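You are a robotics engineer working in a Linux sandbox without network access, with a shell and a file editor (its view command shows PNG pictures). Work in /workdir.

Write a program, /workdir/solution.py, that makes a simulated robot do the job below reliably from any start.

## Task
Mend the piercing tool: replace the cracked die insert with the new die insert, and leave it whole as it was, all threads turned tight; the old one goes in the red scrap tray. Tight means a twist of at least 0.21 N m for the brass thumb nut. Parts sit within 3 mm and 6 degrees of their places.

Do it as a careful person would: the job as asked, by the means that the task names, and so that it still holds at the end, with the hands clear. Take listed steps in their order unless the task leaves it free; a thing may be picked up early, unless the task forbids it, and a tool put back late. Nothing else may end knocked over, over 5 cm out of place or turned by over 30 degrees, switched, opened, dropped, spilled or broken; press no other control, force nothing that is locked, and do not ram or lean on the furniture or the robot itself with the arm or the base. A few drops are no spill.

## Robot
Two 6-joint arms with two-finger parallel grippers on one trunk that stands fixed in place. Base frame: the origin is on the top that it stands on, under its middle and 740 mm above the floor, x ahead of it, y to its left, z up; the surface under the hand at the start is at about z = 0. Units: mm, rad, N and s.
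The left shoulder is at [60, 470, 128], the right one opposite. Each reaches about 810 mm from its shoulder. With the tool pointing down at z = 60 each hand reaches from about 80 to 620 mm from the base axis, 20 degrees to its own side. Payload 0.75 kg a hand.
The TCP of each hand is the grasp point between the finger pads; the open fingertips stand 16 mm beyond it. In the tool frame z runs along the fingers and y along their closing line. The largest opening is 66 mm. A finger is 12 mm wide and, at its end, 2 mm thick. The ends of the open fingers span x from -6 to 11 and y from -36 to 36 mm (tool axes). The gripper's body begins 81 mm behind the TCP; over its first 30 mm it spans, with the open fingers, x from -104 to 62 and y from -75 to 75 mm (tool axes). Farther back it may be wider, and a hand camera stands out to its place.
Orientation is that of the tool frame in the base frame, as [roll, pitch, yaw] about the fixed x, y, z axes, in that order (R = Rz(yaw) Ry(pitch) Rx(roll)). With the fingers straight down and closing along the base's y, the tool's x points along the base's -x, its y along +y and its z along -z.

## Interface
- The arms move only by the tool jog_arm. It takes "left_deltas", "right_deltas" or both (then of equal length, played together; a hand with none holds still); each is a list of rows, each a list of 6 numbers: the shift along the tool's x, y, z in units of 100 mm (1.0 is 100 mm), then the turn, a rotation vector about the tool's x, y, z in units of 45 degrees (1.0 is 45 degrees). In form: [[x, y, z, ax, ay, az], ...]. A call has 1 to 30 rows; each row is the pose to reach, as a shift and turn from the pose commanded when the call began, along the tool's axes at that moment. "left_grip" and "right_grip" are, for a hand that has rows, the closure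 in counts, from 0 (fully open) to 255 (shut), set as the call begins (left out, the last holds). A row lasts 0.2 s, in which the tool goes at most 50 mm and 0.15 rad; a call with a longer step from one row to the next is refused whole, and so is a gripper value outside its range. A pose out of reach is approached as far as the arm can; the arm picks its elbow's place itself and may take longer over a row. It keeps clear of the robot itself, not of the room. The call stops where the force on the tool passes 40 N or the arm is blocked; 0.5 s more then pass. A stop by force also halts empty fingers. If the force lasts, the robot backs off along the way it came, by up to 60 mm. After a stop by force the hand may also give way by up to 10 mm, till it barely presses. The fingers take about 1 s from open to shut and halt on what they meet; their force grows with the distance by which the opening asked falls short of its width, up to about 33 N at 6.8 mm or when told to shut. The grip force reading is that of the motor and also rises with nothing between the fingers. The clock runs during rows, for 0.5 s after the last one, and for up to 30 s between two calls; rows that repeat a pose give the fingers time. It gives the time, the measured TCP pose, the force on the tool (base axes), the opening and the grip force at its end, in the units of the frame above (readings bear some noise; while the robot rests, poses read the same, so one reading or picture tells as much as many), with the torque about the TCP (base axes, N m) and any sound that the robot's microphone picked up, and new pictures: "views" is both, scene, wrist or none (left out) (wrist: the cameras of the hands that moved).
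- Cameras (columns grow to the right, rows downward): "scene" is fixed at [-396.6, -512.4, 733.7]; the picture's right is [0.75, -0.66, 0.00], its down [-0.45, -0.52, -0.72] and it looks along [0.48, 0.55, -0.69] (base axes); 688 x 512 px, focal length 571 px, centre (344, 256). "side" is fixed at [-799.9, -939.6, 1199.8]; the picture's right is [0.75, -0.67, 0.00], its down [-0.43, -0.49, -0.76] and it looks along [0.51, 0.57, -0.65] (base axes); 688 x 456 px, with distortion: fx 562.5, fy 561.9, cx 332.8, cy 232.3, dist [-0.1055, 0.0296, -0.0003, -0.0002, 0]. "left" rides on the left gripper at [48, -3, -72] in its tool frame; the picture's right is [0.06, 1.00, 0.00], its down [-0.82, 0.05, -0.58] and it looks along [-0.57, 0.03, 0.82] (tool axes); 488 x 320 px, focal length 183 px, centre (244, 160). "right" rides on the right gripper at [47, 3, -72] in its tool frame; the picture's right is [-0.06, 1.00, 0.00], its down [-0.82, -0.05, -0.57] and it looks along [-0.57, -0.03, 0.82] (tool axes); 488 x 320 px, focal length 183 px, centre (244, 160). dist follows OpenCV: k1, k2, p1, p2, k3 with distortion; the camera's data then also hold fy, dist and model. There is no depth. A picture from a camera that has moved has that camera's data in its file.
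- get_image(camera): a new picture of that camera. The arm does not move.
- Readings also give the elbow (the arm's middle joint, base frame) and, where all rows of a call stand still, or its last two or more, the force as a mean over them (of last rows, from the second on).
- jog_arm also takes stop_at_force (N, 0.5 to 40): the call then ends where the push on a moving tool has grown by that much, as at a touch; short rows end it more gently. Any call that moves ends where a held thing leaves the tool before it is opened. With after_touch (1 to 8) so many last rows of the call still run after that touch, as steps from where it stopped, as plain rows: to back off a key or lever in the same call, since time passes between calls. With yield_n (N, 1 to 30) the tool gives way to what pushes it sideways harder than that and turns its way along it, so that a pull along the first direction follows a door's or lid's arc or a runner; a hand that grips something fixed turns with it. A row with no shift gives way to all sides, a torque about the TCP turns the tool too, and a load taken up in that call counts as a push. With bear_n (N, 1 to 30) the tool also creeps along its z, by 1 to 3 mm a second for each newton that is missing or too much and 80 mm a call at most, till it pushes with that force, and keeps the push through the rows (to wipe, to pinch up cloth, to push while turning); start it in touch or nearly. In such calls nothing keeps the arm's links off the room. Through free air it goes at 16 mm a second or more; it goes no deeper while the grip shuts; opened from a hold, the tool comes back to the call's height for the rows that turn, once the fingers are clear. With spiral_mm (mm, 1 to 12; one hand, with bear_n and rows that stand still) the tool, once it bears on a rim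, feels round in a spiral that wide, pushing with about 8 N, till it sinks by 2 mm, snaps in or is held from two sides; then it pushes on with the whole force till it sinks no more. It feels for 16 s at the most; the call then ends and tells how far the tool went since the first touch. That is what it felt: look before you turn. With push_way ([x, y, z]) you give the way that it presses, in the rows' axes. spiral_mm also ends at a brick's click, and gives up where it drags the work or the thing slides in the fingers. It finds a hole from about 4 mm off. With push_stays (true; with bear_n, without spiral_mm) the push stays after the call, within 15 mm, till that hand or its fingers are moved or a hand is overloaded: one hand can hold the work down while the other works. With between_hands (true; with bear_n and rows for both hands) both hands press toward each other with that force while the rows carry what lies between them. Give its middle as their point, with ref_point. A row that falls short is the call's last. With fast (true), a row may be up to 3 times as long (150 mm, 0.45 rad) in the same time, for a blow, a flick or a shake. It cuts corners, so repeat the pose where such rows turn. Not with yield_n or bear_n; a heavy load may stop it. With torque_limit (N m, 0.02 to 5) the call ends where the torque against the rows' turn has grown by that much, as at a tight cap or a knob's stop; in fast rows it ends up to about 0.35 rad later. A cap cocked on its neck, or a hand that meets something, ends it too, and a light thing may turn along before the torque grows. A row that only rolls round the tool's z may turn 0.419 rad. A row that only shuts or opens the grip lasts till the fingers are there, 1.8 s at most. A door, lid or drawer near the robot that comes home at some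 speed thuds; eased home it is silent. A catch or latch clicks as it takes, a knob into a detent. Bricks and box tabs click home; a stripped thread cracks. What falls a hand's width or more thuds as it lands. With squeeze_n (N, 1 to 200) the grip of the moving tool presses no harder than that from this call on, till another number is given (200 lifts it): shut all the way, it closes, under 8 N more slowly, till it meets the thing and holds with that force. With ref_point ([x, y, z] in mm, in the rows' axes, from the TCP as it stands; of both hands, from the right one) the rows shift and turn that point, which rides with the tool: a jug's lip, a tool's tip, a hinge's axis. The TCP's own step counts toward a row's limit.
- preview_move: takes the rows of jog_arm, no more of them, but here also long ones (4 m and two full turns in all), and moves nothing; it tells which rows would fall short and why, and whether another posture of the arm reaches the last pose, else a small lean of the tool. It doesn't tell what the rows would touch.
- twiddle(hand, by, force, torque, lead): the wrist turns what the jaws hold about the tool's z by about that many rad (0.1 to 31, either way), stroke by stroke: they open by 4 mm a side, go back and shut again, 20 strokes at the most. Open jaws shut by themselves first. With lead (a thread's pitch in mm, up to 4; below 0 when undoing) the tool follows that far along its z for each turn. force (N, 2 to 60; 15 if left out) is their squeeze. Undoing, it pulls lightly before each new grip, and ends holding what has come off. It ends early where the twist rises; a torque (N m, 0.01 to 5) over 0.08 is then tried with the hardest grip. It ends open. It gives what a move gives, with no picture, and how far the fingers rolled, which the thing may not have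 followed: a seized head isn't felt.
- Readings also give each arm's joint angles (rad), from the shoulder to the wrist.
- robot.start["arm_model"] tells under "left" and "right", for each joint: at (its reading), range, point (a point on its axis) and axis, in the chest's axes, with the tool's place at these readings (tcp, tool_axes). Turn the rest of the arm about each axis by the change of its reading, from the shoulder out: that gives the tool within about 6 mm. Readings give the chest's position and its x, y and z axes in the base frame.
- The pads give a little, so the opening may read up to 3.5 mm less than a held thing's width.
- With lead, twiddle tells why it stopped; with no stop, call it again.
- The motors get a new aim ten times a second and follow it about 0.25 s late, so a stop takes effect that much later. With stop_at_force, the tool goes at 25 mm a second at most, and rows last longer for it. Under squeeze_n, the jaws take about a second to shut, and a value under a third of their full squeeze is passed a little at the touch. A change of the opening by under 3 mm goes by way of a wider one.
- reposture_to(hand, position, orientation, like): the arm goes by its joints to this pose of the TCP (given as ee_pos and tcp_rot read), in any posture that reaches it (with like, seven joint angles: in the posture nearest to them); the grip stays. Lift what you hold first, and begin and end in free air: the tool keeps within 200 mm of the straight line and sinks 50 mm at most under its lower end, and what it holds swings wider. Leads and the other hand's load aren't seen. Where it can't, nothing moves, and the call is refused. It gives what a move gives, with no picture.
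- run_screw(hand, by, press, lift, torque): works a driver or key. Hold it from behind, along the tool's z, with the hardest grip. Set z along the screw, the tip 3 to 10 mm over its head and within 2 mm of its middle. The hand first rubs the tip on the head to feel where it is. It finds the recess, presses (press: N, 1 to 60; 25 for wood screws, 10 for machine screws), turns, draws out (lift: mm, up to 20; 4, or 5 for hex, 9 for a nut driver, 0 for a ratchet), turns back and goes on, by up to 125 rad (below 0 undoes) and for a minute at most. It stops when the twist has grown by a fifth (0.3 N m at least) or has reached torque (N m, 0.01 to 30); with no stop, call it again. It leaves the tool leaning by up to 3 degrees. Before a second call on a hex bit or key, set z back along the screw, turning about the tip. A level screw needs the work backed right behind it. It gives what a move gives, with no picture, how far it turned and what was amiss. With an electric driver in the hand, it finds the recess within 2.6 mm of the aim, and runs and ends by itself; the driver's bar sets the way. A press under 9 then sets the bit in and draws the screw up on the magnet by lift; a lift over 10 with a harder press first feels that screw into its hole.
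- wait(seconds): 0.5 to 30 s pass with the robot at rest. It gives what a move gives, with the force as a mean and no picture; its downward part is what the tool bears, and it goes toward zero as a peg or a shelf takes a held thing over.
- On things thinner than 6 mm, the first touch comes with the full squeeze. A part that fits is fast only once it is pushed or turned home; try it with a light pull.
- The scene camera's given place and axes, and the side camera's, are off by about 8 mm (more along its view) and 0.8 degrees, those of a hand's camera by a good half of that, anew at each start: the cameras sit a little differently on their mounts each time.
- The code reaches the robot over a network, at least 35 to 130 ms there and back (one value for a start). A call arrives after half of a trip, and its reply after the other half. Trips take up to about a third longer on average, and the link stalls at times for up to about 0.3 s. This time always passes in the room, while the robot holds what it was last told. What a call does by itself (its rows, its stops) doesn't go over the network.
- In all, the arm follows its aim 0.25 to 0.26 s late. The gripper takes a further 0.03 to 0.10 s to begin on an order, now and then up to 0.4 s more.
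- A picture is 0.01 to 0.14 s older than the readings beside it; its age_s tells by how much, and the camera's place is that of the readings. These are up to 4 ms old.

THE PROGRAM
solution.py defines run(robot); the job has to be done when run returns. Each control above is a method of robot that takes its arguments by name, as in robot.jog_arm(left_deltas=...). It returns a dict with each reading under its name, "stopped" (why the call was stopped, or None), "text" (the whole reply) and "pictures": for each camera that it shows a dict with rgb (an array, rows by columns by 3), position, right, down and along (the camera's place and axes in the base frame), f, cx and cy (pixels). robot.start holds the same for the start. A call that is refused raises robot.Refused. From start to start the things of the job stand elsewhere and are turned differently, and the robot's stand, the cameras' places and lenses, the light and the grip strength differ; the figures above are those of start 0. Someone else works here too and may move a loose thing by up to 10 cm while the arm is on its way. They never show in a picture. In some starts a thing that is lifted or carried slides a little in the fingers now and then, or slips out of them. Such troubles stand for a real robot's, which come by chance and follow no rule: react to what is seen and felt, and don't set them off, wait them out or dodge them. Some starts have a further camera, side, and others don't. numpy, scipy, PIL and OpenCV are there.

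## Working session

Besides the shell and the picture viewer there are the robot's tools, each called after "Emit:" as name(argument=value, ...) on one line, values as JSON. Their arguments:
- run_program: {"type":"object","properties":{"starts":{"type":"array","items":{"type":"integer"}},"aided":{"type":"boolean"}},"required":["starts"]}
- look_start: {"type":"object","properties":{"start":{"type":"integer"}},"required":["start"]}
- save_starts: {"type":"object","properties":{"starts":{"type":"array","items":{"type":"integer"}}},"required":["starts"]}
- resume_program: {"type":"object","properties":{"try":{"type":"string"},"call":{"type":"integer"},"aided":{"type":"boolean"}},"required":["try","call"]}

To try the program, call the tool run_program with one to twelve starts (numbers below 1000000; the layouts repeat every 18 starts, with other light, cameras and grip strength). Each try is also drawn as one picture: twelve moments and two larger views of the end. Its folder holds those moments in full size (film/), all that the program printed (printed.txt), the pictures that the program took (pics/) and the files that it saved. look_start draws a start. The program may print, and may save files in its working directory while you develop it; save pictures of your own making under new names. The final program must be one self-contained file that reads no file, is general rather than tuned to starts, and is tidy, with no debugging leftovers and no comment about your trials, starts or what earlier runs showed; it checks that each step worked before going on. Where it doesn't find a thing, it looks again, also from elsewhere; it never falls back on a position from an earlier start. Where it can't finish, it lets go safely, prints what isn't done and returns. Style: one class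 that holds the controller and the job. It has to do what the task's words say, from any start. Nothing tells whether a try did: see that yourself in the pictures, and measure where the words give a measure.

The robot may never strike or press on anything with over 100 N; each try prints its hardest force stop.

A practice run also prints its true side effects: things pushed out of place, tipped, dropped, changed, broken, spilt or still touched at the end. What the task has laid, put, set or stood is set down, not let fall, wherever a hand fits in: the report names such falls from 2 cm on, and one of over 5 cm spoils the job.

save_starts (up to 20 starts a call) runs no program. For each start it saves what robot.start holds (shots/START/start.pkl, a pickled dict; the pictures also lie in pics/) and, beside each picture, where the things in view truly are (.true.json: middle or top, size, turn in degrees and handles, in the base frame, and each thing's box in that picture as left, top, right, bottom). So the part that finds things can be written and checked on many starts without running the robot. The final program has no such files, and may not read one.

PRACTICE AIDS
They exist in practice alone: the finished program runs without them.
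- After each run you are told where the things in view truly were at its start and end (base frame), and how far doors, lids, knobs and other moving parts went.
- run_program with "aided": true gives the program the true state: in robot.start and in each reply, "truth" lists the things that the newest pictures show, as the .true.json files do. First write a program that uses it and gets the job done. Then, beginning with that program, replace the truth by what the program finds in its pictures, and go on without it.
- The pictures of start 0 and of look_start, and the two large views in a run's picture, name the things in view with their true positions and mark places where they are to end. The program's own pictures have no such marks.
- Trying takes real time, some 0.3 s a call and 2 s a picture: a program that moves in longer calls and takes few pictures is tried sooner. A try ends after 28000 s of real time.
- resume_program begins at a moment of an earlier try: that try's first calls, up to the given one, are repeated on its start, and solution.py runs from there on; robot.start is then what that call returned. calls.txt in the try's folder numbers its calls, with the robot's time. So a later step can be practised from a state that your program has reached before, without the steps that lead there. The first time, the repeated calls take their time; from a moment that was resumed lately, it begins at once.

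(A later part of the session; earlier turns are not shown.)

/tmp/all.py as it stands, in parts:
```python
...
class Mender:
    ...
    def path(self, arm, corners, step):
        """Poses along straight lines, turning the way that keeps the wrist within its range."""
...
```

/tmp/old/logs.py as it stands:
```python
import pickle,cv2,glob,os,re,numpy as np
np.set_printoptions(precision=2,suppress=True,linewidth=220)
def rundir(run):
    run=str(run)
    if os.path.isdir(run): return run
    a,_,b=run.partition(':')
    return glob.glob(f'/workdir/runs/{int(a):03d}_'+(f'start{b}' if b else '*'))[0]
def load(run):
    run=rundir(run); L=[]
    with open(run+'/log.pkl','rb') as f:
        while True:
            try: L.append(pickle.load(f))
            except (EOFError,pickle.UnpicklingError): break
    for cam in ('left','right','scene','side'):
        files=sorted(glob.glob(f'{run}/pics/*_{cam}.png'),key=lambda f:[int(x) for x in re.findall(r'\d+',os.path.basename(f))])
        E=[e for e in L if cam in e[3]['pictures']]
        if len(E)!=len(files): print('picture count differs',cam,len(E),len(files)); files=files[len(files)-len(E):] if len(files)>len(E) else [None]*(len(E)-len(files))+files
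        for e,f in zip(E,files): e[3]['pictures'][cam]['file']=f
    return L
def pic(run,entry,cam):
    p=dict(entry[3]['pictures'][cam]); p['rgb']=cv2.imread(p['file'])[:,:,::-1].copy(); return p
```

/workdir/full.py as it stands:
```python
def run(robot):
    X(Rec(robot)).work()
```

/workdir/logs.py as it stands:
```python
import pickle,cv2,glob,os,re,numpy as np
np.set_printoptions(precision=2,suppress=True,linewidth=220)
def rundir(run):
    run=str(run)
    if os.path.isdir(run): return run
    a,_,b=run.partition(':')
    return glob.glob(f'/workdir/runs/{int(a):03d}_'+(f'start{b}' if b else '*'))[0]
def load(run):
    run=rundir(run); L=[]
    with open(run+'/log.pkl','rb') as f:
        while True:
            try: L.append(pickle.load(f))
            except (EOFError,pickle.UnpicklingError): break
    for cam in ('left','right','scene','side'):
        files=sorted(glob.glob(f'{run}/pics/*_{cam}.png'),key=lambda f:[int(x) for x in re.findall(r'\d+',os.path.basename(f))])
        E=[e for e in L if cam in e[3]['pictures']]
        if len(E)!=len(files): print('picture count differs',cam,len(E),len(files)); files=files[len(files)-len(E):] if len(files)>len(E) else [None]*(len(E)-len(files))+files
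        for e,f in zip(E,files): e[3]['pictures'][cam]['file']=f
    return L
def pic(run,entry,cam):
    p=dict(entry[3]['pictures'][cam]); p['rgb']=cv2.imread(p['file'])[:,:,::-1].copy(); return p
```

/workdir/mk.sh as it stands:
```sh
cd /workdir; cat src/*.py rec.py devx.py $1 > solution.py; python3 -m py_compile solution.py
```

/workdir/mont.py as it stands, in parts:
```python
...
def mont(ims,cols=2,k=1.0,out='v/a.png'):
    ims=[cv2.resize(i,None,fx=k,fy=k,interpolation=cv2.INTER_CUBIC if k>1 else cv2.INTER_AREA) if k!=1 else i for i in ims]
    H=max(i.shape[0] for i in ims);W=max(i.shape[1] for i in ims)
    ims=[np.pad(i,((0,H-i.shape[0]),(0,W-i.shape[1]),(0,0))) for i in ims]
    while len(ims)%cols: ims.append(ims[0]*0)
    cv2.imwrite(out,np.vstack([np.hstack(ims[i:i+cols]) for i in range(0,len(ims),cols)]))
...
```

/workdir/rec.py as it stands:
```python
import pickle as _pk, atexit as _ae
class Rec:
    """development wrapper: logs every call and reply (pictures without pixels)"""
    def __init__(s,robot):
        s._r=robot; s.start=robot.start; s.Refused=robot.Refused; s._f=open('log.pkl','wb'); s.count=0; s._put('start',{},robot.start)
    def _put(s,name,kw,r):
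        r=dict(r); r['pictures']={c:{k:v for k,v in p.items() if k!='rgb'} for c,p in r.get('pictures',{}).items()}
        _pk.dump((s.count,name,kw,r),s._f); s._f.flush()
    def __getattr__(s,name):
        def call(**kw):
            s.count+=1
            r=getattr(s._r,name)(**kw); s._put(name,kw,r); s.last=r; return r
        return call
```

View /workdir/runs/031_start310/film.png

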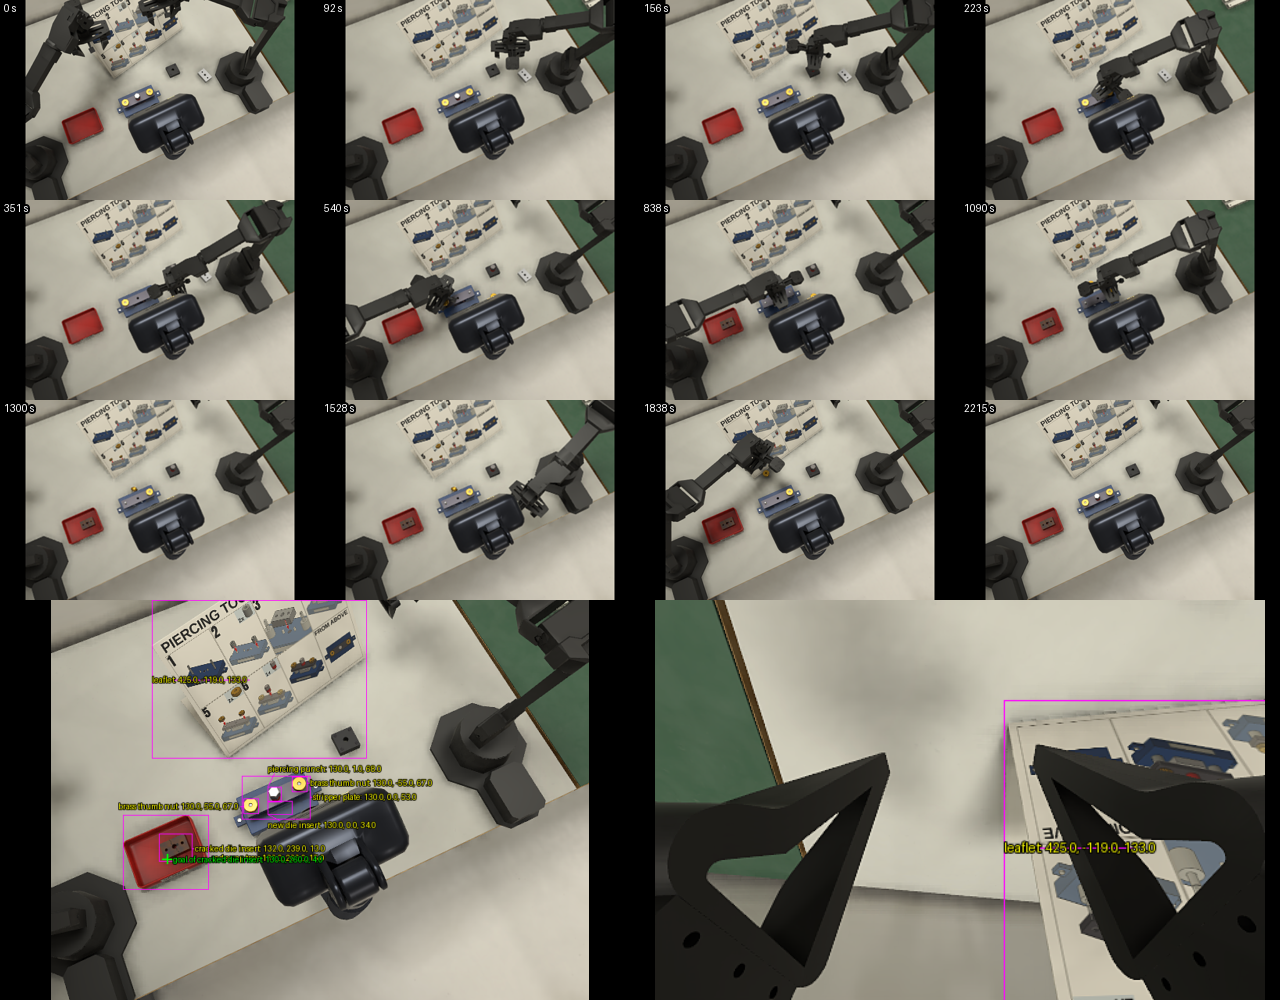

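View /workdir/runs/031_start307/film.png

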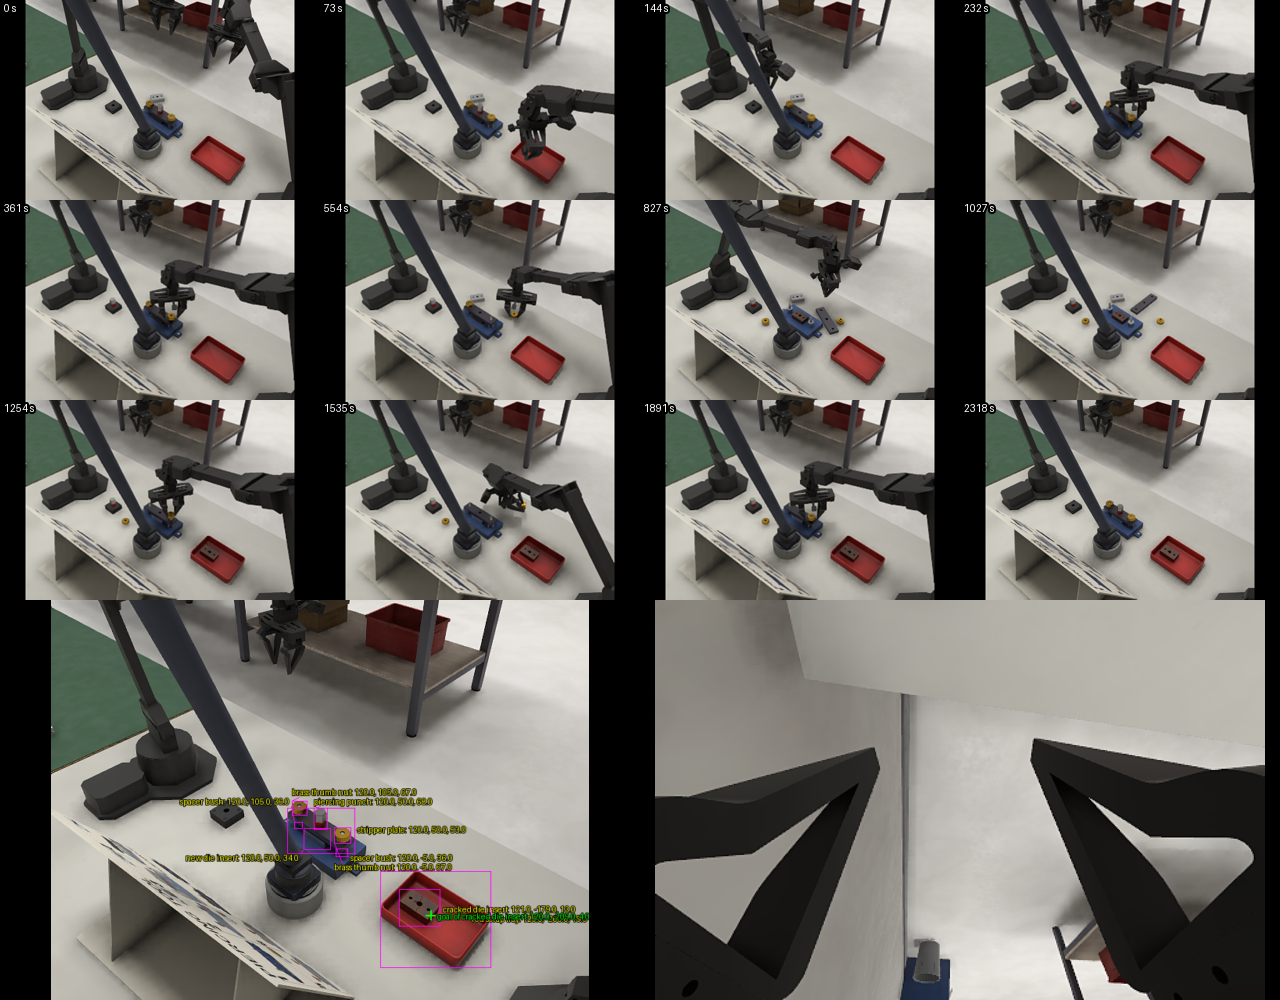

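```bash
cd /workdir && ls runs/031_start307/pics | grep png | wc -l; ls runs/031_start307/pics | head -8; awk '$2>1330 && $2<1620 && /get_image/{printf "%s:%d ",$1,$2}' runs/031_start307/calls.txt; grep -c get_image runs/031_start307/calls.txt; cat mont.py
```

```text
211
000_left.json
000_left.png
000_right.json
000_right.png
000_scene.json
000_scene.png
000_side.json
000_side.png
620:1355 626:1366 628:1370 630:1373 636:1385 638:1390 640:1393 642:1395 650:1414 652:1416 658:1431 660:1433 668:1452 669:1453 670:1453 672:1476 674:1481 676:1510 678:1513 686:1528 688:1535 694:1548 697:1561 699:1564 704:1573 708:1588 715:1602 718:1614 720:1617 207
import cv2,sys,numpy as np
def mont(ims,cols=2,k=1.0,out='v/a.png'):
    ims=[cv2.resize(i,None,fx=k,fy=k,interpolation=cv2.INTER_CUBIC if k>1 else cv2.INTER_AREA) if k!=1 else i for i in ims]
    H=max(i.shape[0] for i in ims);W=max(i.shape[1] for i in ims)
    ims=[np.pad(i,((0,H-i.shape[0]),(0,W-i.shape[1]),(0,0))) for i in ims]
    while len(ims)%cols: ims.append(ims[0]*0)
    cv2.imwrite(out,np.vstack([np.hstack(ims[i:i+cols]) for i in range(0,len(ims),cols)]))
if __name__=='__main__':
    ims=[]
    for f in sys.argv[3:]:
        i=cv2.imread(f); cv2.putText(i,f.split('/')[-1][:-4],(3,12),0,0.4,(0,200,0),1); ims.append(i)
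    mont(ims,int(sys.argv[1]),float(sys.argv[2]))
def plot(ys,W=760,H=150,cols=None,title=''):
    """ys: list of series; first sets the scale"""
    im=np.full((H,W,3),255,'u1'); lo,hi=min(np.min(y) for y in ys),max(np.max(y) for y in ys); hi+=1e-9
    Y=lambda y:(H-8-(np.asarray(y)-lo)/(hi-lo)*(H-16)).astype(int)
    cv2.line(im,(0,int(Y(0))),(W,int(Y(0))),(200,200,200))
    for y,c in zip(ys,[(0,0,0),(0,170,0),(200,0,200),(0,140,255)]):
        X=np.linspace(40,W-5,len(y)).astype(int); cv2.polylines(im,[np.c_[X,Y(y)].astype('i4')],False,c,1,cv2.LINE_AA)
    if cols is not None:
        for x,y,c in zip(X,Y(ys[0]),cols): cv2.circle(im,(int(x),int(y)),2,(0,0,255) if c>0 else (255,0,0) if c<0 else (160,160,160),-1)
    cv2.putText(im,f'{hi:.1f} {title}',(0,10),0,.4,(0,0,0)); cv2.putText(im,f'{lo:.1f}',(0,H-3),0,.4,(0,0,0)); im[-1]=0
    return im
```

```bash
cd /workdir && cp solution.py final_028.py && ./mk.sh full.py
```

```text
(no output)
```

Emit:
run_program(starts=[307,310,312,313,314,315,316,317,318,319,320,321], aided=true)

```text
start 307: the program ran to its end; ended at 1698 s after 898 calls; force stops 0; side effects: none; picture: runs/032_start307/film.png
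truly, at the start (base frame, mm): new die insert middle [217.0, 155.0, 9.0], turned -34.0 degrees; stripper plate middle [120.0, 50.0, 53.0], turned 90.0 degrees; piercing punch middle [120.0, 50.0, 68.0], turned 90.0 degrees; spacer bush middle [120.0, -5.0, 36.0], turned 90.0 degrees; spacer bush middle [120.0, 105.0, 36.0], turned 90.0 degrees; brass thumb nut middle [120.0, -5.0, 67.0], turned 90.0 degrees; brass thumb nut middle [120.0, 105.0, 67.0], turned 90.0 degrees; cracked die insert middle [120.0, 50.0, 34.0], turned 90.0 degrees; scrap tray top [120.0, -210.0, 4.0], turned 90.0 degrees; red scrap tray middle [120.0, -210.0, 15.0], turned 90.0 degrees
truly, at the end (base frame, mm): new die insert middle [120.0, 50.0, 34.0], turned -90.0 degrees; stripper plate middle [120.0, 50.0, 53.0], turned 90.0 degrees; piercing punch middle [120.0, 49.0, 68.0], turned 90.0 degrees; spacer bush middle [120.0, -5.0, 36.0], turned 90.0 degrees; spacer bush middle [120.0, 105.0, 36.0], turned 90.0 degrees; brass thumb nut middle [120.0, -5.0, 67.0], turned 36.0 degrees; brass thumb nut middle [120.0, 105.0, 67.0], turned 33.0 degrees; cracked die insert middle [121.0, -188.0, 13.0], turned 90.0 degrees; scrap tray top [120.0, -210.0, 4.0], turned 90.0 degrees; red scrap tray middle [120.0, -210.0, 15.0], turned 90.0 degrees

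start 310: the program ran to its end; ended at 1429 s after 679 calls; force stops 0; side effects: none; picture: runs/032_start310/film.png
truly, at the start (base frame, mm): new die insert middle [116.0, -321.0, 9.0], turned -167.0 degrees; stripper plate middle [130.0, 0.0, 53.0], turned -90.0 degrees; piercing punch middle [130.0, 0.0, 68.0], turned -90.0 degrees; spacer bush middle [130.0, -55.0, 36.0], turned -90.0 degrees; brass thumb nut middle [130.0, 55.0, 67.0], turned -90.0 degrees; brass thumb nut middle [130.0, -55.0, 67.0], turned -90.0 degrees; cracked die insert middle [130.0, 0.0, 34.0], turned -90.0 degrees; scrap tray top [130.0, 260.0, 4.0], turned -90.0 degrees; leaflet middle [424.0, -119.0, 133.0], turned -76.0 degrees; red scrap tray middle [130.0, 260.0, 15.0], turned -90.0 degrees
truly, at the end (base frame, mm): new die insert middle [130.0, 0.0, 34.0], turned -90.0 degrees; stripper plate middle [131.0, -1.0, 53.0], turned -90.0 degrees; piercing punch middle [130.0, 0.0, 68.0], turned -90.0 degrees; spacer bush middle [130.0, -55.0, 36.0], turned -90.0 degrees; brass thumb nut middle [130.0, 55.0, 67.0], turned -88.0 degrees; brass thumb nut middle [130.0, -55.0, 67.0], turned -103.0 degrees; cracked die insert middle [131.0, 239.0, 13.0], turned -90.0 degrees; scrap tray top [130.0, 260.0, 4.0], turned -90.0 degrees; leaflet middle [424.0, -119.0, 133.0], turned -76.0 degrees; red scrap tray middle [130.0, 260.0, 15.0], turned -90.0 degrees

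start 312: the program ran to its end; ended at 1357 s after 666 calls; force stops 0; side effects: none; picture: runs/032_start312/film.png
truly, at the start (base frame, mm): new die insert middle [27.0, -194.0, 9.0], turned -52.0 degrees; stripper plate middle [130.0, 0.0, 53.0], turned -90.0 degrees; piercing punch middle [130.0, 0.0, 68.0], turned -90.0 degrees; spacer bush middle [130.0, -55.0, 36.0], turned -90.0 degrees; brass thumb nut middle [130.0, 55.0, 67.0], turned -90.0 degrees; brass thumb nut middle [130.0, -55.0, 67.0], turned -90.0 degrees; cracked die insert middle [130.0, 0.0, 34.0], turned -90.0 degrees; scrap tray top [130.0, 260.0, 4.0], turned -90.0 degrees; leaflet middle [417.0, 0.0, 133.0], turned -77.0 degrees; red scrap tray middle [130.0, 260.0, 15.0], turned -90.0 degrees
truly, at the end (base frame, mm): new die insert middle [130.0, 0.0, 34.0], turned -90.0 degrees; stripper plate middle [130.0, -1.0, 53.0], turned -90.0 degrees; piercing punch middle [131.0, 0.0, 68.0], turned -90.0 degrees; spacer bush middle [130.0, -55.0, 36.0], turned -90.0 degrees; brass thumb nut middle [130.0, 55.0, 67.0], turned -105.0 degrees; brass thumb nut middle [130.0, -55.0, 67.0], turned -101.0 degrees; cracked die insert middle [129.0, 240.0, 13.0], turned -90.0 degrees; scrap tray top [130.0, 260.0, 4.0], turned -90.0 degrees; red scrap tray middle [130.0, 260.0, 15.0], turned -90.0 degrees; leaflet middle [417.0, 0.0, 133.0], turned -77.0 degrees

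start 313: the program ran to its end; ended at 1456 s after 683 calls; force stops 0; side effects: none; picture: runs/032_start313/film.png
truly, at the start (base frame, mm): new die insert middle [54.0, -264.0, 9.0], turned -65.0 degrees; stripper plate middle [130.0, 0.0, 53.0], turned -90.0 degrees; piercing punch middle [130.0, 0.0, 68.0], turned -90.0 degrees; spacer bush middle [130.0, 55.0, 36.0], turned -90.0 degrees; spacer bush middle [130.0, -55.0, 36.0], turned -90.0 degrees; brass thumb nut middle [130.0, 55.0, 67.0], turned -90.0 degrees; brass thumb nut middle [130.0, -55.0, 67.0], turned -90.0 degrees; cracked die insert middle [130.0, 0.0, 34.0], turned -90.0 degrees; scrap tray top [130.0, 260.0, 4.0], turned -90.0 degrees; leaflet middle [374.0, 66.0, 133.0], turned -107.0 degrees; red scrap tray middle [130.0, 260.0, 15.0], turned -90.0 degrees
truly, at the end (base frame, mm): new die insert middle [130.0, 0.0, 34.0], turned -90.0 degrees; stripper plate middle [130.0, 1.0, 53.0], turned -90.0 degrees; piercing punch middle [130.0, 0.0, 68.0], turned -90.0 degrees; spacer bush middle [130.0, 55.0, 36.0], turned -90.0 degrees; spacer bush middle [130.0, -55.0, 36.0], turned -90.0 degrees; brass thumb nut middle [130.0, 55.0, 67.0], turned -109.0 degrees; brass thumb nut middle [130.0, -55.0, 67.0], turned -87.0 degrees; cracked die insert middle [131.0, 238.0, 13.0], turned -90.0 degrees; scrap tray top [130.0, 260.0, 4.0], turned -90.0 degrees; red scrap tray middle [130.0, 260.0, 15.0], turned -90.0 degrees; leaflet middle [374.0, 66.0, 133.0], turned -107.0 degrees
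Trying again: the stripper plate slipped out of the fingers.

start 314: the program ran to its end; ended at 1322 s after 650 calls; force stops 0; side effects: none; picture: runs/032_start314/film.png
truly, at the start (base frame, mm): new die insert middle [128.0, -231.0, 9.0], turned 68.0 degrees; stripper plate middle [130.0, 0.0, 53.0], turned -90.0 degrees; piercing punch middle [130.0, 0.0, 68.0], turned -90.0 degrees; spacer bush middle [130.0, -55.0, 36.0], turned -90.0 degrees; brass thumb nut middle [130.0, 55.0, 67.0], turned -90.0 degrees; brass thumb nut middle [130.0, -55.0, 67.0], turned -90.0 degrees; cracked die insert middle [130.0, 0.0, 34.0], turned -90.0 degrees; scrap tray top [130.0, 260.0, 4.0], turned -90.0 degrees; leaflet middle [390.0, -100.0, 133.0], turned -72.0 degrees; red scrap tray middle [130.0, 260.0, 15.0], turned -90.0 degrees
truly, at the end (base frame, mm): new die insert middle [130.0, 0.0, 34.0], turned 90.0 degrees; stripper plate middle [130.0, -1.0, 53.0], turned -90.0 degrees; piercing punch middle [130.0, 0.0, 68.0], turned -90.0 degrees; spacer bush middle [130.0, -55.0, 36.0], turned -90.0 degrees; brass thumb nut middle [130.0, 55.0, 67.0], turned -89.0 degrees; brass thumb nut middle [130.0, -55.0, 67.0], turned -87.0 degrees; cracked die insert middle [130.0, 238.0, 13.0], turned -90.0 degrees; scrap tray top [130.0, 260.0, 4.0], turned -90.0 degrees; leaflet middle [390.0, -100.0, 133.0], turned -72.0 degrees; red scrap tray middle [130.0, 260.0, 15.0], turned -90.0 degrees

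start 315: the program ran to its end; ended at 1368 s after 688 calls; force stops 0; side effects: none; picture: runs/032_start315/film.png
truly, at the start (base frame, mm): new die insert middle [82.0, -107.0, 9.0], turned 96.0 degrees; stripper plate middle [180.0, -50.0, 53.0], turned -90.0 degrees; piercing punch middle [180.0, -50.0, 68.0], turned -90.0 degrees; spacer bush middle [180.0, 5.0, 36.0], turned -90.0 degrees; spacer bush middle [180.0, -105.0, 36.0], turned -90.0 degrees; brass thumb nut middle [180.0, 5.0, 67.0], turned -90.0 degrees; brass thumb nut middle [180.0, -105.0, 67.0], turned -90.0 degrees; cracked die insert middle [180.0, -50.0, 34.0], turned -90.0 degrees; scrap tray top [180.0, 210.0, 4.0], turned -90.0 degrees; leaflet middle [426.0, -94.0, 133.0], turned -74.0 degrees; red scrap tray middle [180.0, 210.0, 15.0], turned -90.0 degrees
truly, at the end (base frame, mm): new die insert middle [180.0, -50.0, 34.0], turned 90.0 degrees; stripper plate middle [180.0, -49.0, 53.0], turned -90.0 degrees; piercing punch middle [180.0, -50.0, 68.0], turned -90.0 degrees; spacer bush middle [180.0, 5.0, 36.0], turned -90.0 degrees; spacer bush middle [180.0, -105.0, 36.0], turned -90.0 degrees; brass thumb nut middle [180.0, 5.0, 67.0], turned -92.0 degrees; brass thumb nut middle [180.0, -105.0, 67.0], turned -175.0 degrees; cracked die insert middle [180.0, 228.0, 13.0], turned -45.0 degrees; scrap tray top [180.0, 210.0, 4.0], turned -90.0 degrees; leaflet middle [426.0, -94.0, 133.0], turned -74.0 degrees; red scrap tray middle [180.0, 210.0, 15.0], turned -90.0 degrees

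start 316: the program ran to its end; ended at 1346 s after 660 calls; force stops 0; side effects: none; picture: runs/032_start316/film.png
truly, at the start (base frame, mm): new die insert middle [292.0, -82.0, 9.0], turned 16.0 degrees; stripper plate middle [180.0, -50.0, 53.0], turned -90.0 degrees; piercing punch middle [180.0, -50.0, 68.0], turned -90.0 degrees; spacer bush middle [180.0, 5.0, 36.0], turned -90.0 degrees; spacer bush middle [180.0, -105.0, 36.0], turned -90.0 degrees; brass thumb nut middle [180.0, 5.0, 67.0], turned -90.0 degrees; brass thumb nut middle [180.0, -105.0, 67.0], turned -90.0 degrees; cracked die insert middle [180.0, -50.0, 34.0], turned -90.0 degrees; scrap tray top [180.0, 210.0, 4.0], turned -90.0 degrees; leaflet middle [491.0, -27.0, 133.0], turned -106.0 degrees; red scrap tray middle [180.0, 210.0, 15.0], turned -90.0 degrees
truly, at the end (base frame, mm): new die insert middle [180.0, -50.0, 34.0], turned 90.0 degrees; stripper plate middle [180.0, -51.0, 53.0], turned -90.0 degrees; piercing punch middle [180.0, -51.0, 68.0], turned -90.0 degrees; spacer bush middle [180.0, 5.0, 36.0], turned -90.0 degrees; spacer bush middle [180.0, -105.0, 36.0], turned -90.0 degrees; brass thumb nut middle [180.0, 5.0, 67.0], turned -91.0 degrees; brass thumb nut middle [180.0, -105.0, 67.0], turned -132.0 degrees; cracked die insert middle [181.0, 187.0, 13.0], turned -90.0 degrees; scrap tray top [180.0, 210.0, 4.0], turned -90.0 degrees; red scrap tray middle [180.0, 210.0, 15.0], turned -90.0 degrees; leaflet middle [491.0, -27.0, 133.0], turned -106.0 degrees

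start 317: the program ran to its end; ended at 1335 s after 679 calls; force stops 0; side effects: none; picture: runs/032_start317/film.png
truly, at the start (base frame, mm): new die insert middle [216.0, -300.0, 9.0], turned 139.0 degrees; stripper plate middle [180.0, 0.0, 53.0], turned -90.0 degrees; piercing punch middle [180.0, 0.0, 68.0], turned -90.0 degrees; spacer bush middle [180.0, 55.0, 36.0], turned -90.0 degrees; spacer bush middle [180.0, -55.0, 36.0], turned -90.0 degrees; brass thumb nut middle [180.0, 55.0, 67.0], turned -90.0 degrees; brass thumb nut middle [180.0, -55.0, 67.0], turned -90.0 degrees; cracked die insert middle [180.0, 0.0, 34.0], turned -90.0 degrees; scrap tray top [180.0, 260.0, 4.0], turned -90.0 degrees; leaflet middle [399.0, 28.0, 133.0], turned -101.0 degrees; red scrap tray middle [180.0, 260.0, 15.0], turned -90.0 degrees
truly, at the end (base frame, mm): new die insert middle [180.0, 0.0, 34.0], turned -90.0 degrees; stripper plate middle [180.0, 0.0, 53.0], turned -90.0 degrees; piercing punch middle [181.0, -1.0, 68.0], turned -90.0 degrees; spacer bush middle [180.0, 55.0, 36.0], turned -90.0 degrees; spacer bush middle [180.0, -55.0, 36.0], turned -90.0 degrees; brass thumb nut middle [180.0, 55.0, 67.0], turned -114.0 degrees; brass thumb nut middle [180.0, -55.0, 67.0], turned -144.0 degrees; cracked die insert middle [181.0, 257.0, 13.0], turned -45.0 degrees; scrap tray top [181.0, 259.0, 4.0], turned -90.0 degrees; red scrap tray middle [181.0, 259.0, 15.0], turned -90.0 degrees; leaflet middle [399.0, 28.0, 133.0], turned -101.0 degrees

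start 318: the program ran to its end; ended at 1504 s after 710 calls; force stops 0; side effects: none; picture: runs/032_start318/film.png
truly, at the start (base frame, mm): new die insert middle [-1.0, -207.0, 9.0], turned -2.0 degrees; stripper plate middle [130.0, 0.0, 53.0], turned -90.0 degrees; piercing punch middle [130.0, 0.0, 68.0], turned -90.0 degrees; spacer bush middle [130.0, 55.0, 36.0], turned -90.0 degrees; spacer bush middle [130.0, -55.0, 36.0], turned -90.0 degrees; brass thumb nut middle [130.0, 55.0, 67.0], turned -90.0 degrees; brass thumb nut middle [130.0, -55.0, 67.0], turned -90.0 degrees; cracked die insert middle [130.0, 0.0, 34.0], turned -90.0 degrees; scrap tray top [130.0, 260.0, 4.0], turned -90.0 degrees; leaflet middle [360.0, -47.0, 133.0], turned -98.0 degrees; red scrap tray middle [130.0, 260.0, 15.0], turned -90.0 degrees
truly, at the end (base frame, mm): new die insert middle [130.0, 0.0, 34.0], turned -90.0 degrees; stripper plate middle [130.0, -1.0, 53.0], turned -90.0 degrees; piercing punch middle [130.0, 0.0, 68.0], turned -90.0 degrees; spacer bush middle [130.0, 55.0, 36.0], turned -90.0 degrees; spacer bush middle [130.0, -55.0, 36.0], turned -90.0 degrees; brass thumb nut middle [130.0, 55.0, 67.0], turned -93.0 degrees; brass thumb nut middle [130.0, -55.0, 67.0], turned -86.0 degrees; cracked die insert middle [131.0, 236.0, 13.0], turned -90.0 degrees; scrap tray top [130.0, 259.0, 4.0], turned -90.0 degrees; red scrap tray middle [130.0, 259.0, 15.0], turned -90.0 degrees; leaflet middle [360.0, -47.0, 133.0], turned -98.0 degrees

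start 319: the program ran to its end; ended at 1349 s after 650 calls; force stops 0; side effects: none; picture: runs/032_start319/film.png
truly, at the start (base frame, mm): new die insert middle [109.0, -228.0, 9.0], turned 47.0 degrees; stripper plate middle [180.0, -50.0, 53.0], turned -90.0 degrees; piercing punch middle [180.0, -50.0, 68.0], turned -90.0 degrees; spacer bush middle [180.0, 5.0, 36.0], turned -90.0 degrees; spacer bush middle [180.0, -105.0, 36.0], turned -90.0 degrees; brass thumb nut middle [180.0, 5.0, 67.0], turned -90.0 degrees; brass thumb nut middle [180.0, -105.0, 67.0], turned -90.0 degrees; cracked die insert middle [180.0, -50.0, 34.0], turned -90.0 degrees; scrap tray top [180.0, 210.0, 4.0], turned -90.0 degrees; leaflet middle [433.0, 7.0, 133.0], turned -87.0 degrees; red scrap tray middle [180.0, 210.0, 15.0], turned -90.0 degrees
truly, at the end (base frame, mm): new die insert middle [180.0, -50.0, 34.0], turned 90.0 degrees; stripper plate middle [180.0, -51.0, 53.0], turned -90.0 degrees; piercing punch middle [181.0, -50.0, 68.0], turned -90.0 degrees; spacer bush middle [180.0, 5.0, 36.0], turned -90.0 degrees; spacer bush middle [180.0, -105.0, 36.0], turned -90.0 degrees; brass thumb nut middle [180.0, 5.0, 67.0], turned -125.0 degrees; brass thumb nut middle [180.0, -105.0, 67.0], turned -97.0 degrees; cracked die insert middle [181.0, 229.0, 13.0], turned -45.0 degrees; scrap tray top [180.0, 210.0, 4.0], turned -90.0 degrees; red scrap tray middle [180.0, 210.0, 15.0], turned -90.0 degrees; leaflet middle [433.0, 7.0, 133.0], turned -87.0 degrees

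start 320: the program ran to its end; ended at 1597 s after 753 calls; force stops 0; side effects: none; picture: runs/032_start320/film.png
truly, at the start (base frame, mm): new die insert middle [41.0, -150.0, 9.0], turned -122.0 degrees; stripper plate middle [180.0, 0.0, 53.0], turned -90.0 degrees; piercing punch middle [180.0, 0.0, 68.0], turned -90.0 degrees; spacer bush middle [180.0, -55.0, 36.0], turned -90.0 degrees; brass thumb nut middle [180.0, 55.0, 67.0], turned -90.0 degrees; brass thumb nut middle [180.0, -55.0, 67.0], turned -90.0 degrees; cracked die insert middle [180.0, 0.0, 34.0], turned -90.0 degrees; scrap tray top [180.0, 260.0, 4.0], turned -90.0 degrees; leaflet middle [428.0, -112.0, 133.0], turned -77.0 degrees; red scrap tray middle [180.0, 260.0, 15.0], turned -90.0 degrees
truly, at the end (base frame, mm): new die insert middle [180.0, 0.0, 34.0], turned -90.0 degrees; stripper plate middle [181.0, 0.0, 53.0], turned 90.0 degrees; piercing punch middle [181.0, 1.0, 68.0], turned -90.0 degrees; spacer bush middle [180.0, 55.0, 36.0], turned -90.0 degrees; spacer bush middle [180.0, -55.0, 36.0], turned -90.0 degrees; brass thumb nut middle [180.0, 55.0, 67.0], turned -118.0 degrees; brass thumb nut middle [180.0, -55.0, 67.0], turned -99.0 degrees; cracked die insert middle [181.0, 257.0, 13.0], turned -45.0 degrees; scrap tray top [181.0, 259.0, 4.0], turned -90.0 degrees; red scrap tray middle [181.0, 259.0, 15.0], turned -90.0 degrees; leaflet middle [428.0, -112.0, 133.0], turned -77.0 degrees
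Trying again: the stripper plate slipped out of the fingers.
Trying again: the stripper plate slipped out of the fingers.

start 321: the program ran to its end; ended at 1822 s after 974 calls; force stops 0; side effects: none; picture: runs/032_start321/film.png
truly, at the start (base frame, mm): new die insert middle [261.0, 173.0, 9.0], turned 104.0 degrees; stripper plate middle [120.0, 50.0, 53.0], turned 90.0 degrees; piercing punch middle [120.0, 50.0, 68.0], turned 90.0 degrees; spacer bush middle [120.0, -5.0, 36.0], turned 90.0 degrees; spacer bush middle [120.0, 105.0, 36.0], turned 90.0 degrees; brass thumb nut middle [120.0, -5.0, 67.0], turned 90.0 degrees; brass thumb nut middle [120.0, 105.0, 67.0], turned 90.0 degrees; cracked die insert middle [120.0, 50.0, 34.0], turned 90.0 degrees; scrap tray top [120.0, -210.0, 4.0], turned 90.0 degrees; red scrap tray middle [120.0, -210.0, 15.0], turned 90.0 degrees
truly, at the end (base frame, mm): new die insert middle [120.0, 50.0, 34.0], turned 90.0 degrees; stripper plate middle [120.0, 50.0, 53.0], turned 90.0 degrees; piercing punch middle [120.0, 50.0, 68.0], turned 91.0 degrees; spacer bush middle [120.0, -5.0, 36.0], turned 90.0 degrees; brass thumb nut middle [120.0, -5.0, 67.0], turned 31.0 degrees; brass thumb nut middle [120.0, 105.0, 67.0], turned 68.0 degrees; cracked die insert middle [120.0, -189.0, 13.0], turned 90.0 degrees; scrap tray top [120.0, -210.0, 4.0], turned 90.0 degrees; red scrap tray middle [120.0, -210.0, 15.0], turned 90.0 degrees
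```

```bash
cd /workdir; python3 rep.py 32 2>&1 | cut -c1-250
```

```text
== 032_start307 calls 898 []
  mates pun1 new1 str1 fir1 sec1 pun1 | lifts [-0.1, -0.2, -3.1, -3.8, -1.2, -2.0] | downs [2, 2, 2, 1] | maxFz 22 | tight ['0.43', '0.42']
  held | 1 | sec@758 0.98 [-2.8 -0.5  0.1]
  low ['scrap t 0.40', 'scrap t 0.47']
== 032_start310 calls 678 []
  mates pun1 new1 str1 fir1 sec1 pun1 | lifts [1.4, -0.8, -2.1, -3.5, -3.0, -1.8] | downs [2, 2, 2, 1, 1] | maxFz 20 | tight ['0.42', '0.42']
  held | 1 | new@332 1.00 [-1.7  2.5  1. ]
== 032_start312 calls 665 []
  mates pun1 new1 str1 fir1 sec1 pun1 | lifts [-0.8, -1.6, -1.7, -3.1, -0.3, -2.1] | downs [2, 2, 2, 1, 1] | maxFz 23 | tight ['0.41', '0.44']
  held | 2 | str@375 0.97 [0.1 3.4 1.2] | fir@405 0.98 [ 0.7 -0.2  5.1]
  low ['new die 0.67']
== 032_start313 calls 682 ["283 pick InterruptedError('the stripper plate slipped out of the fingers"]
  mates pun1 new1 str1 fir1 sec1 pun1 | lifts [-1.8, -1.5, -0.9, 0.3, -3.0, -0.4, -1.6] | downs [2, 2, 1, 1] | maxFz 25 | tight ['0.42', '0.44']
   ["stopped in row 8 (left hand): the held thing left the tool; the commanded pose is now the measured one']"]
== 032_start314 calls 649 []
  mates pun1 new1 str1 fir1 sec1 pun1 | lifts [0.9, -1.2, -2.2, -2.6, -2.4, -0.8] | downs [1, 2, 2, 1] | maxFz 22 | tight ['0.44', '0.49']
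== 032_start315 calls 687 []
  mates pun1 new1 str1 fir1 sec1 pun1 | lifts [-0.6, 0.6, 1.2, -1.8, 0.1, -0.7] | downs [2, 2, 2, 2] | maxFz 24 | tight ['0.40', '0.45']
  held | 1 | fir@395 0.92 [-1.9 -0.2  0.1]
== 032_start316 calls 659 []
  mates pun1 new1 str1 fir1 sec1 pun1 | lifts [-2.0, -0.6, -2.0, -1.4, -1.1, -1.7] | downs [2, 2, 2, 1] | maxFz 20 | tight ['0.41', '0.45']
== 032_start317 calls 678 []
  mates pun1 new1 str1 fir1 sec1 pun1 | lifts [1.2, -1.4, -1.4, -1.5, -1.2, -1.5] | downs [2, 2, 2, 2] | maxFz 28 | tight ['0.40', '0.42']
== 032_start318 calls 708 []
  mates pun1 new1 str2 fir1 sec2 pun1 | lifts [0.1, -1.3, -2.7, -5.4, -3.4, -2.2] | downs [2, 2, 2, 1] | maxFz 22 | tight ['0.45', '0.49']
  held | 3 | cra@309 0.93 [-0.1  3.   4.1] | str@359 0.98 [0.2 4.6 1.5] | sec@550 0.96 [-2.3 -0.2 -0. ]
== 032_start319 calls 649 []
  mates pun1 new1 str1 fir1 sec1 pun1 | lifts [-0.4, 0.3, 0.7, -0.8, -0.9, -1.5] | downs [2, 2, 2, 2] | maxFz 22 | tight ['0.40', '0.40']
== 032_start320 calls 752 ["351 travel InterruptedError('the stripper plate slipped out of the finge", "386 pick InterruptedError('the stripper plate slipped out of the fingers"]
  mates pun1 new1 str1 fir1 sec1 pun1 | lifts [-1.9, -2.4, -1.9, -2.8, -2.0, -2.4] | downs [2, 2, 1, 2, 1, 2, 2] | maxFz 28 | tight ['0.43', '0.41']
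  held | 1 | cra@307 0.94 [-0.   3.9  2.3]
  low ['scrap t 0.32', 'scrap t 0.42']
   ["stopped in row 10 (left hand): the held thing left the tool; the commanded pose is now the measured one']", "stopped in row 11 (right hand): the held thing left the tool; the commanded pose is now the measured one']"]
== 032_start321 calls 974 []
  mates pun1 new1 str4 fir1 sec1 pun1 | lifts [-3.6, -0.1, -4.5, -2.4, -1.4, -2.2] | downs [2, 2, 2, 2] | maxFz 26 | tight ['0.42', '0.42']
```

```bash
cd /workdir && python3 - <<'EOF'
from core import *
d='runs/031_start307'
C=[l.split() for l in open(d+'/calls.txt') if 'get_image' in l]
F=sorted(glob.glob(d+'/pics/*.png'),key=lambda f:int(os.path.basename(f).split('_')[0]))[4:]
print(len(C),len(F),F[120:123],C[120:123])
ims=[]
for c,f in zip(C,F):
    if int(c[0]) in (678,686,694,697,699,704,708,715,718,720,728,730,732,734,736,738,740,742,744,746,748,750) or 1620<float(c[1])<1790:
        i=cv2.imread(f)[70:250,150:340]; i=(255*(i/255)**.7).astype('u1'); cv2.putText(i,c[0]+' '+c[1][:4],(3,12),0,.4,(0,200,0)); ims.append(i)
print(len(ims)); mont(ims[:30],6,1.0,'/tmp/a.png')
EOF
```

```text
207 207 ['runs/031_start307/pics/653_right.png', 'runs/031_start307/pics/660_right.png', 'runs/031_start307/pics/662_right.png'] [['601', '1310.2', 's', 'get_image'], ['607', '1325.0', 's', 'get_image'], ['609', '1327.4', 's', 'get_image']]
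26
```

View /tmp/a.png

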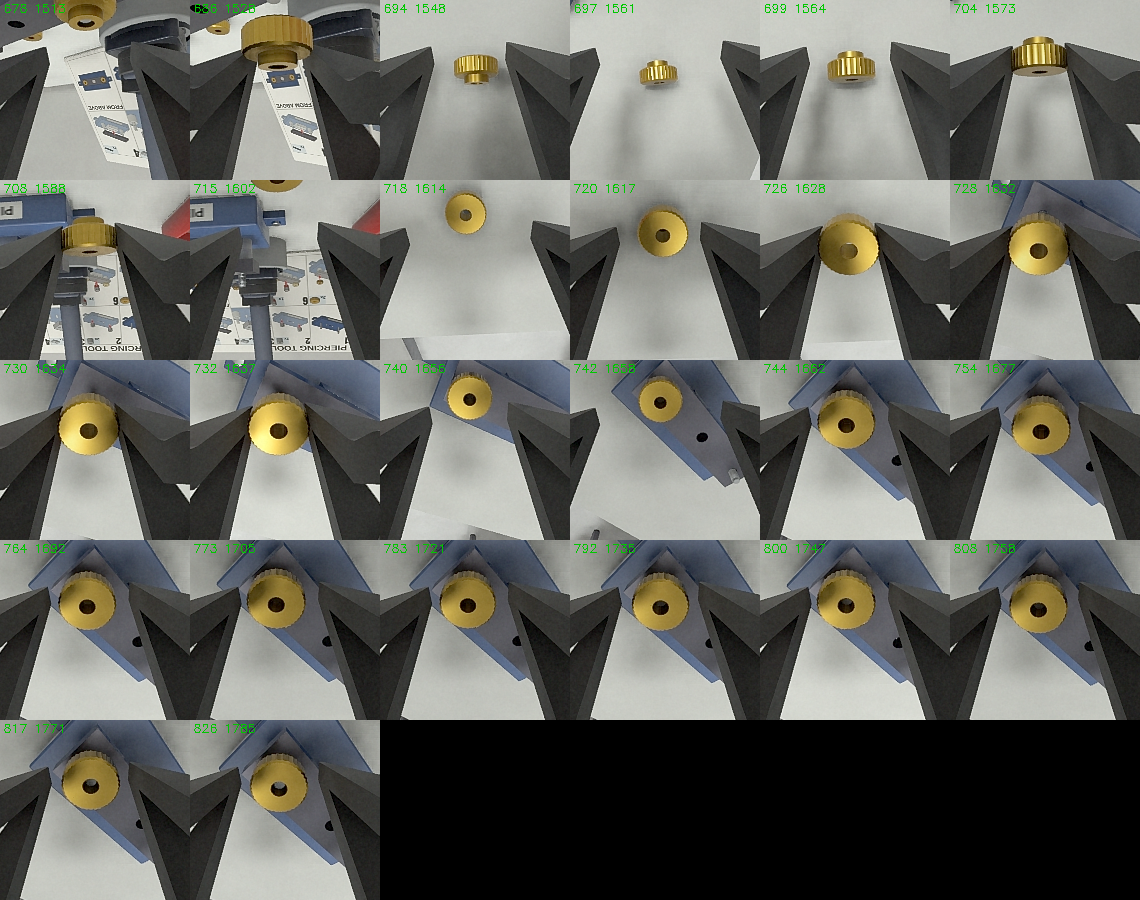

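```bash
cd /workdir && cat > strip.py <<'EOF'
from core import *
import sys
d=rundir(sys.argv[1]); a,b=map(float,sys.argv[2:4])
C=[l.split() for l in open(d+'/calls.txt') if 'get_image' in l]
F=sorted(glob.glob(d+'/pics/*.png'),key=lambda f:int(os.path.basename(f).split('_')[0]))[4:]
ims=[]
for c,f in zip(C,F):
    if a<float(c[1])<b and ('left' in f or 'right' in f):
        i=cv2.imread(f)[50:230,150:340]; i=(255*(i/255)**.7).astype('u1'); cv2.putText(i,c[0]+' '+c[1][:4],(3,12),0,.4,(0,200,0)); ims.append(i)
print(len(ims)); mont(ims[:30],6,1.0,'/tmp/a.png')
EOF
python3 strip.py 31:307 1160 1400
```

```text
27
```

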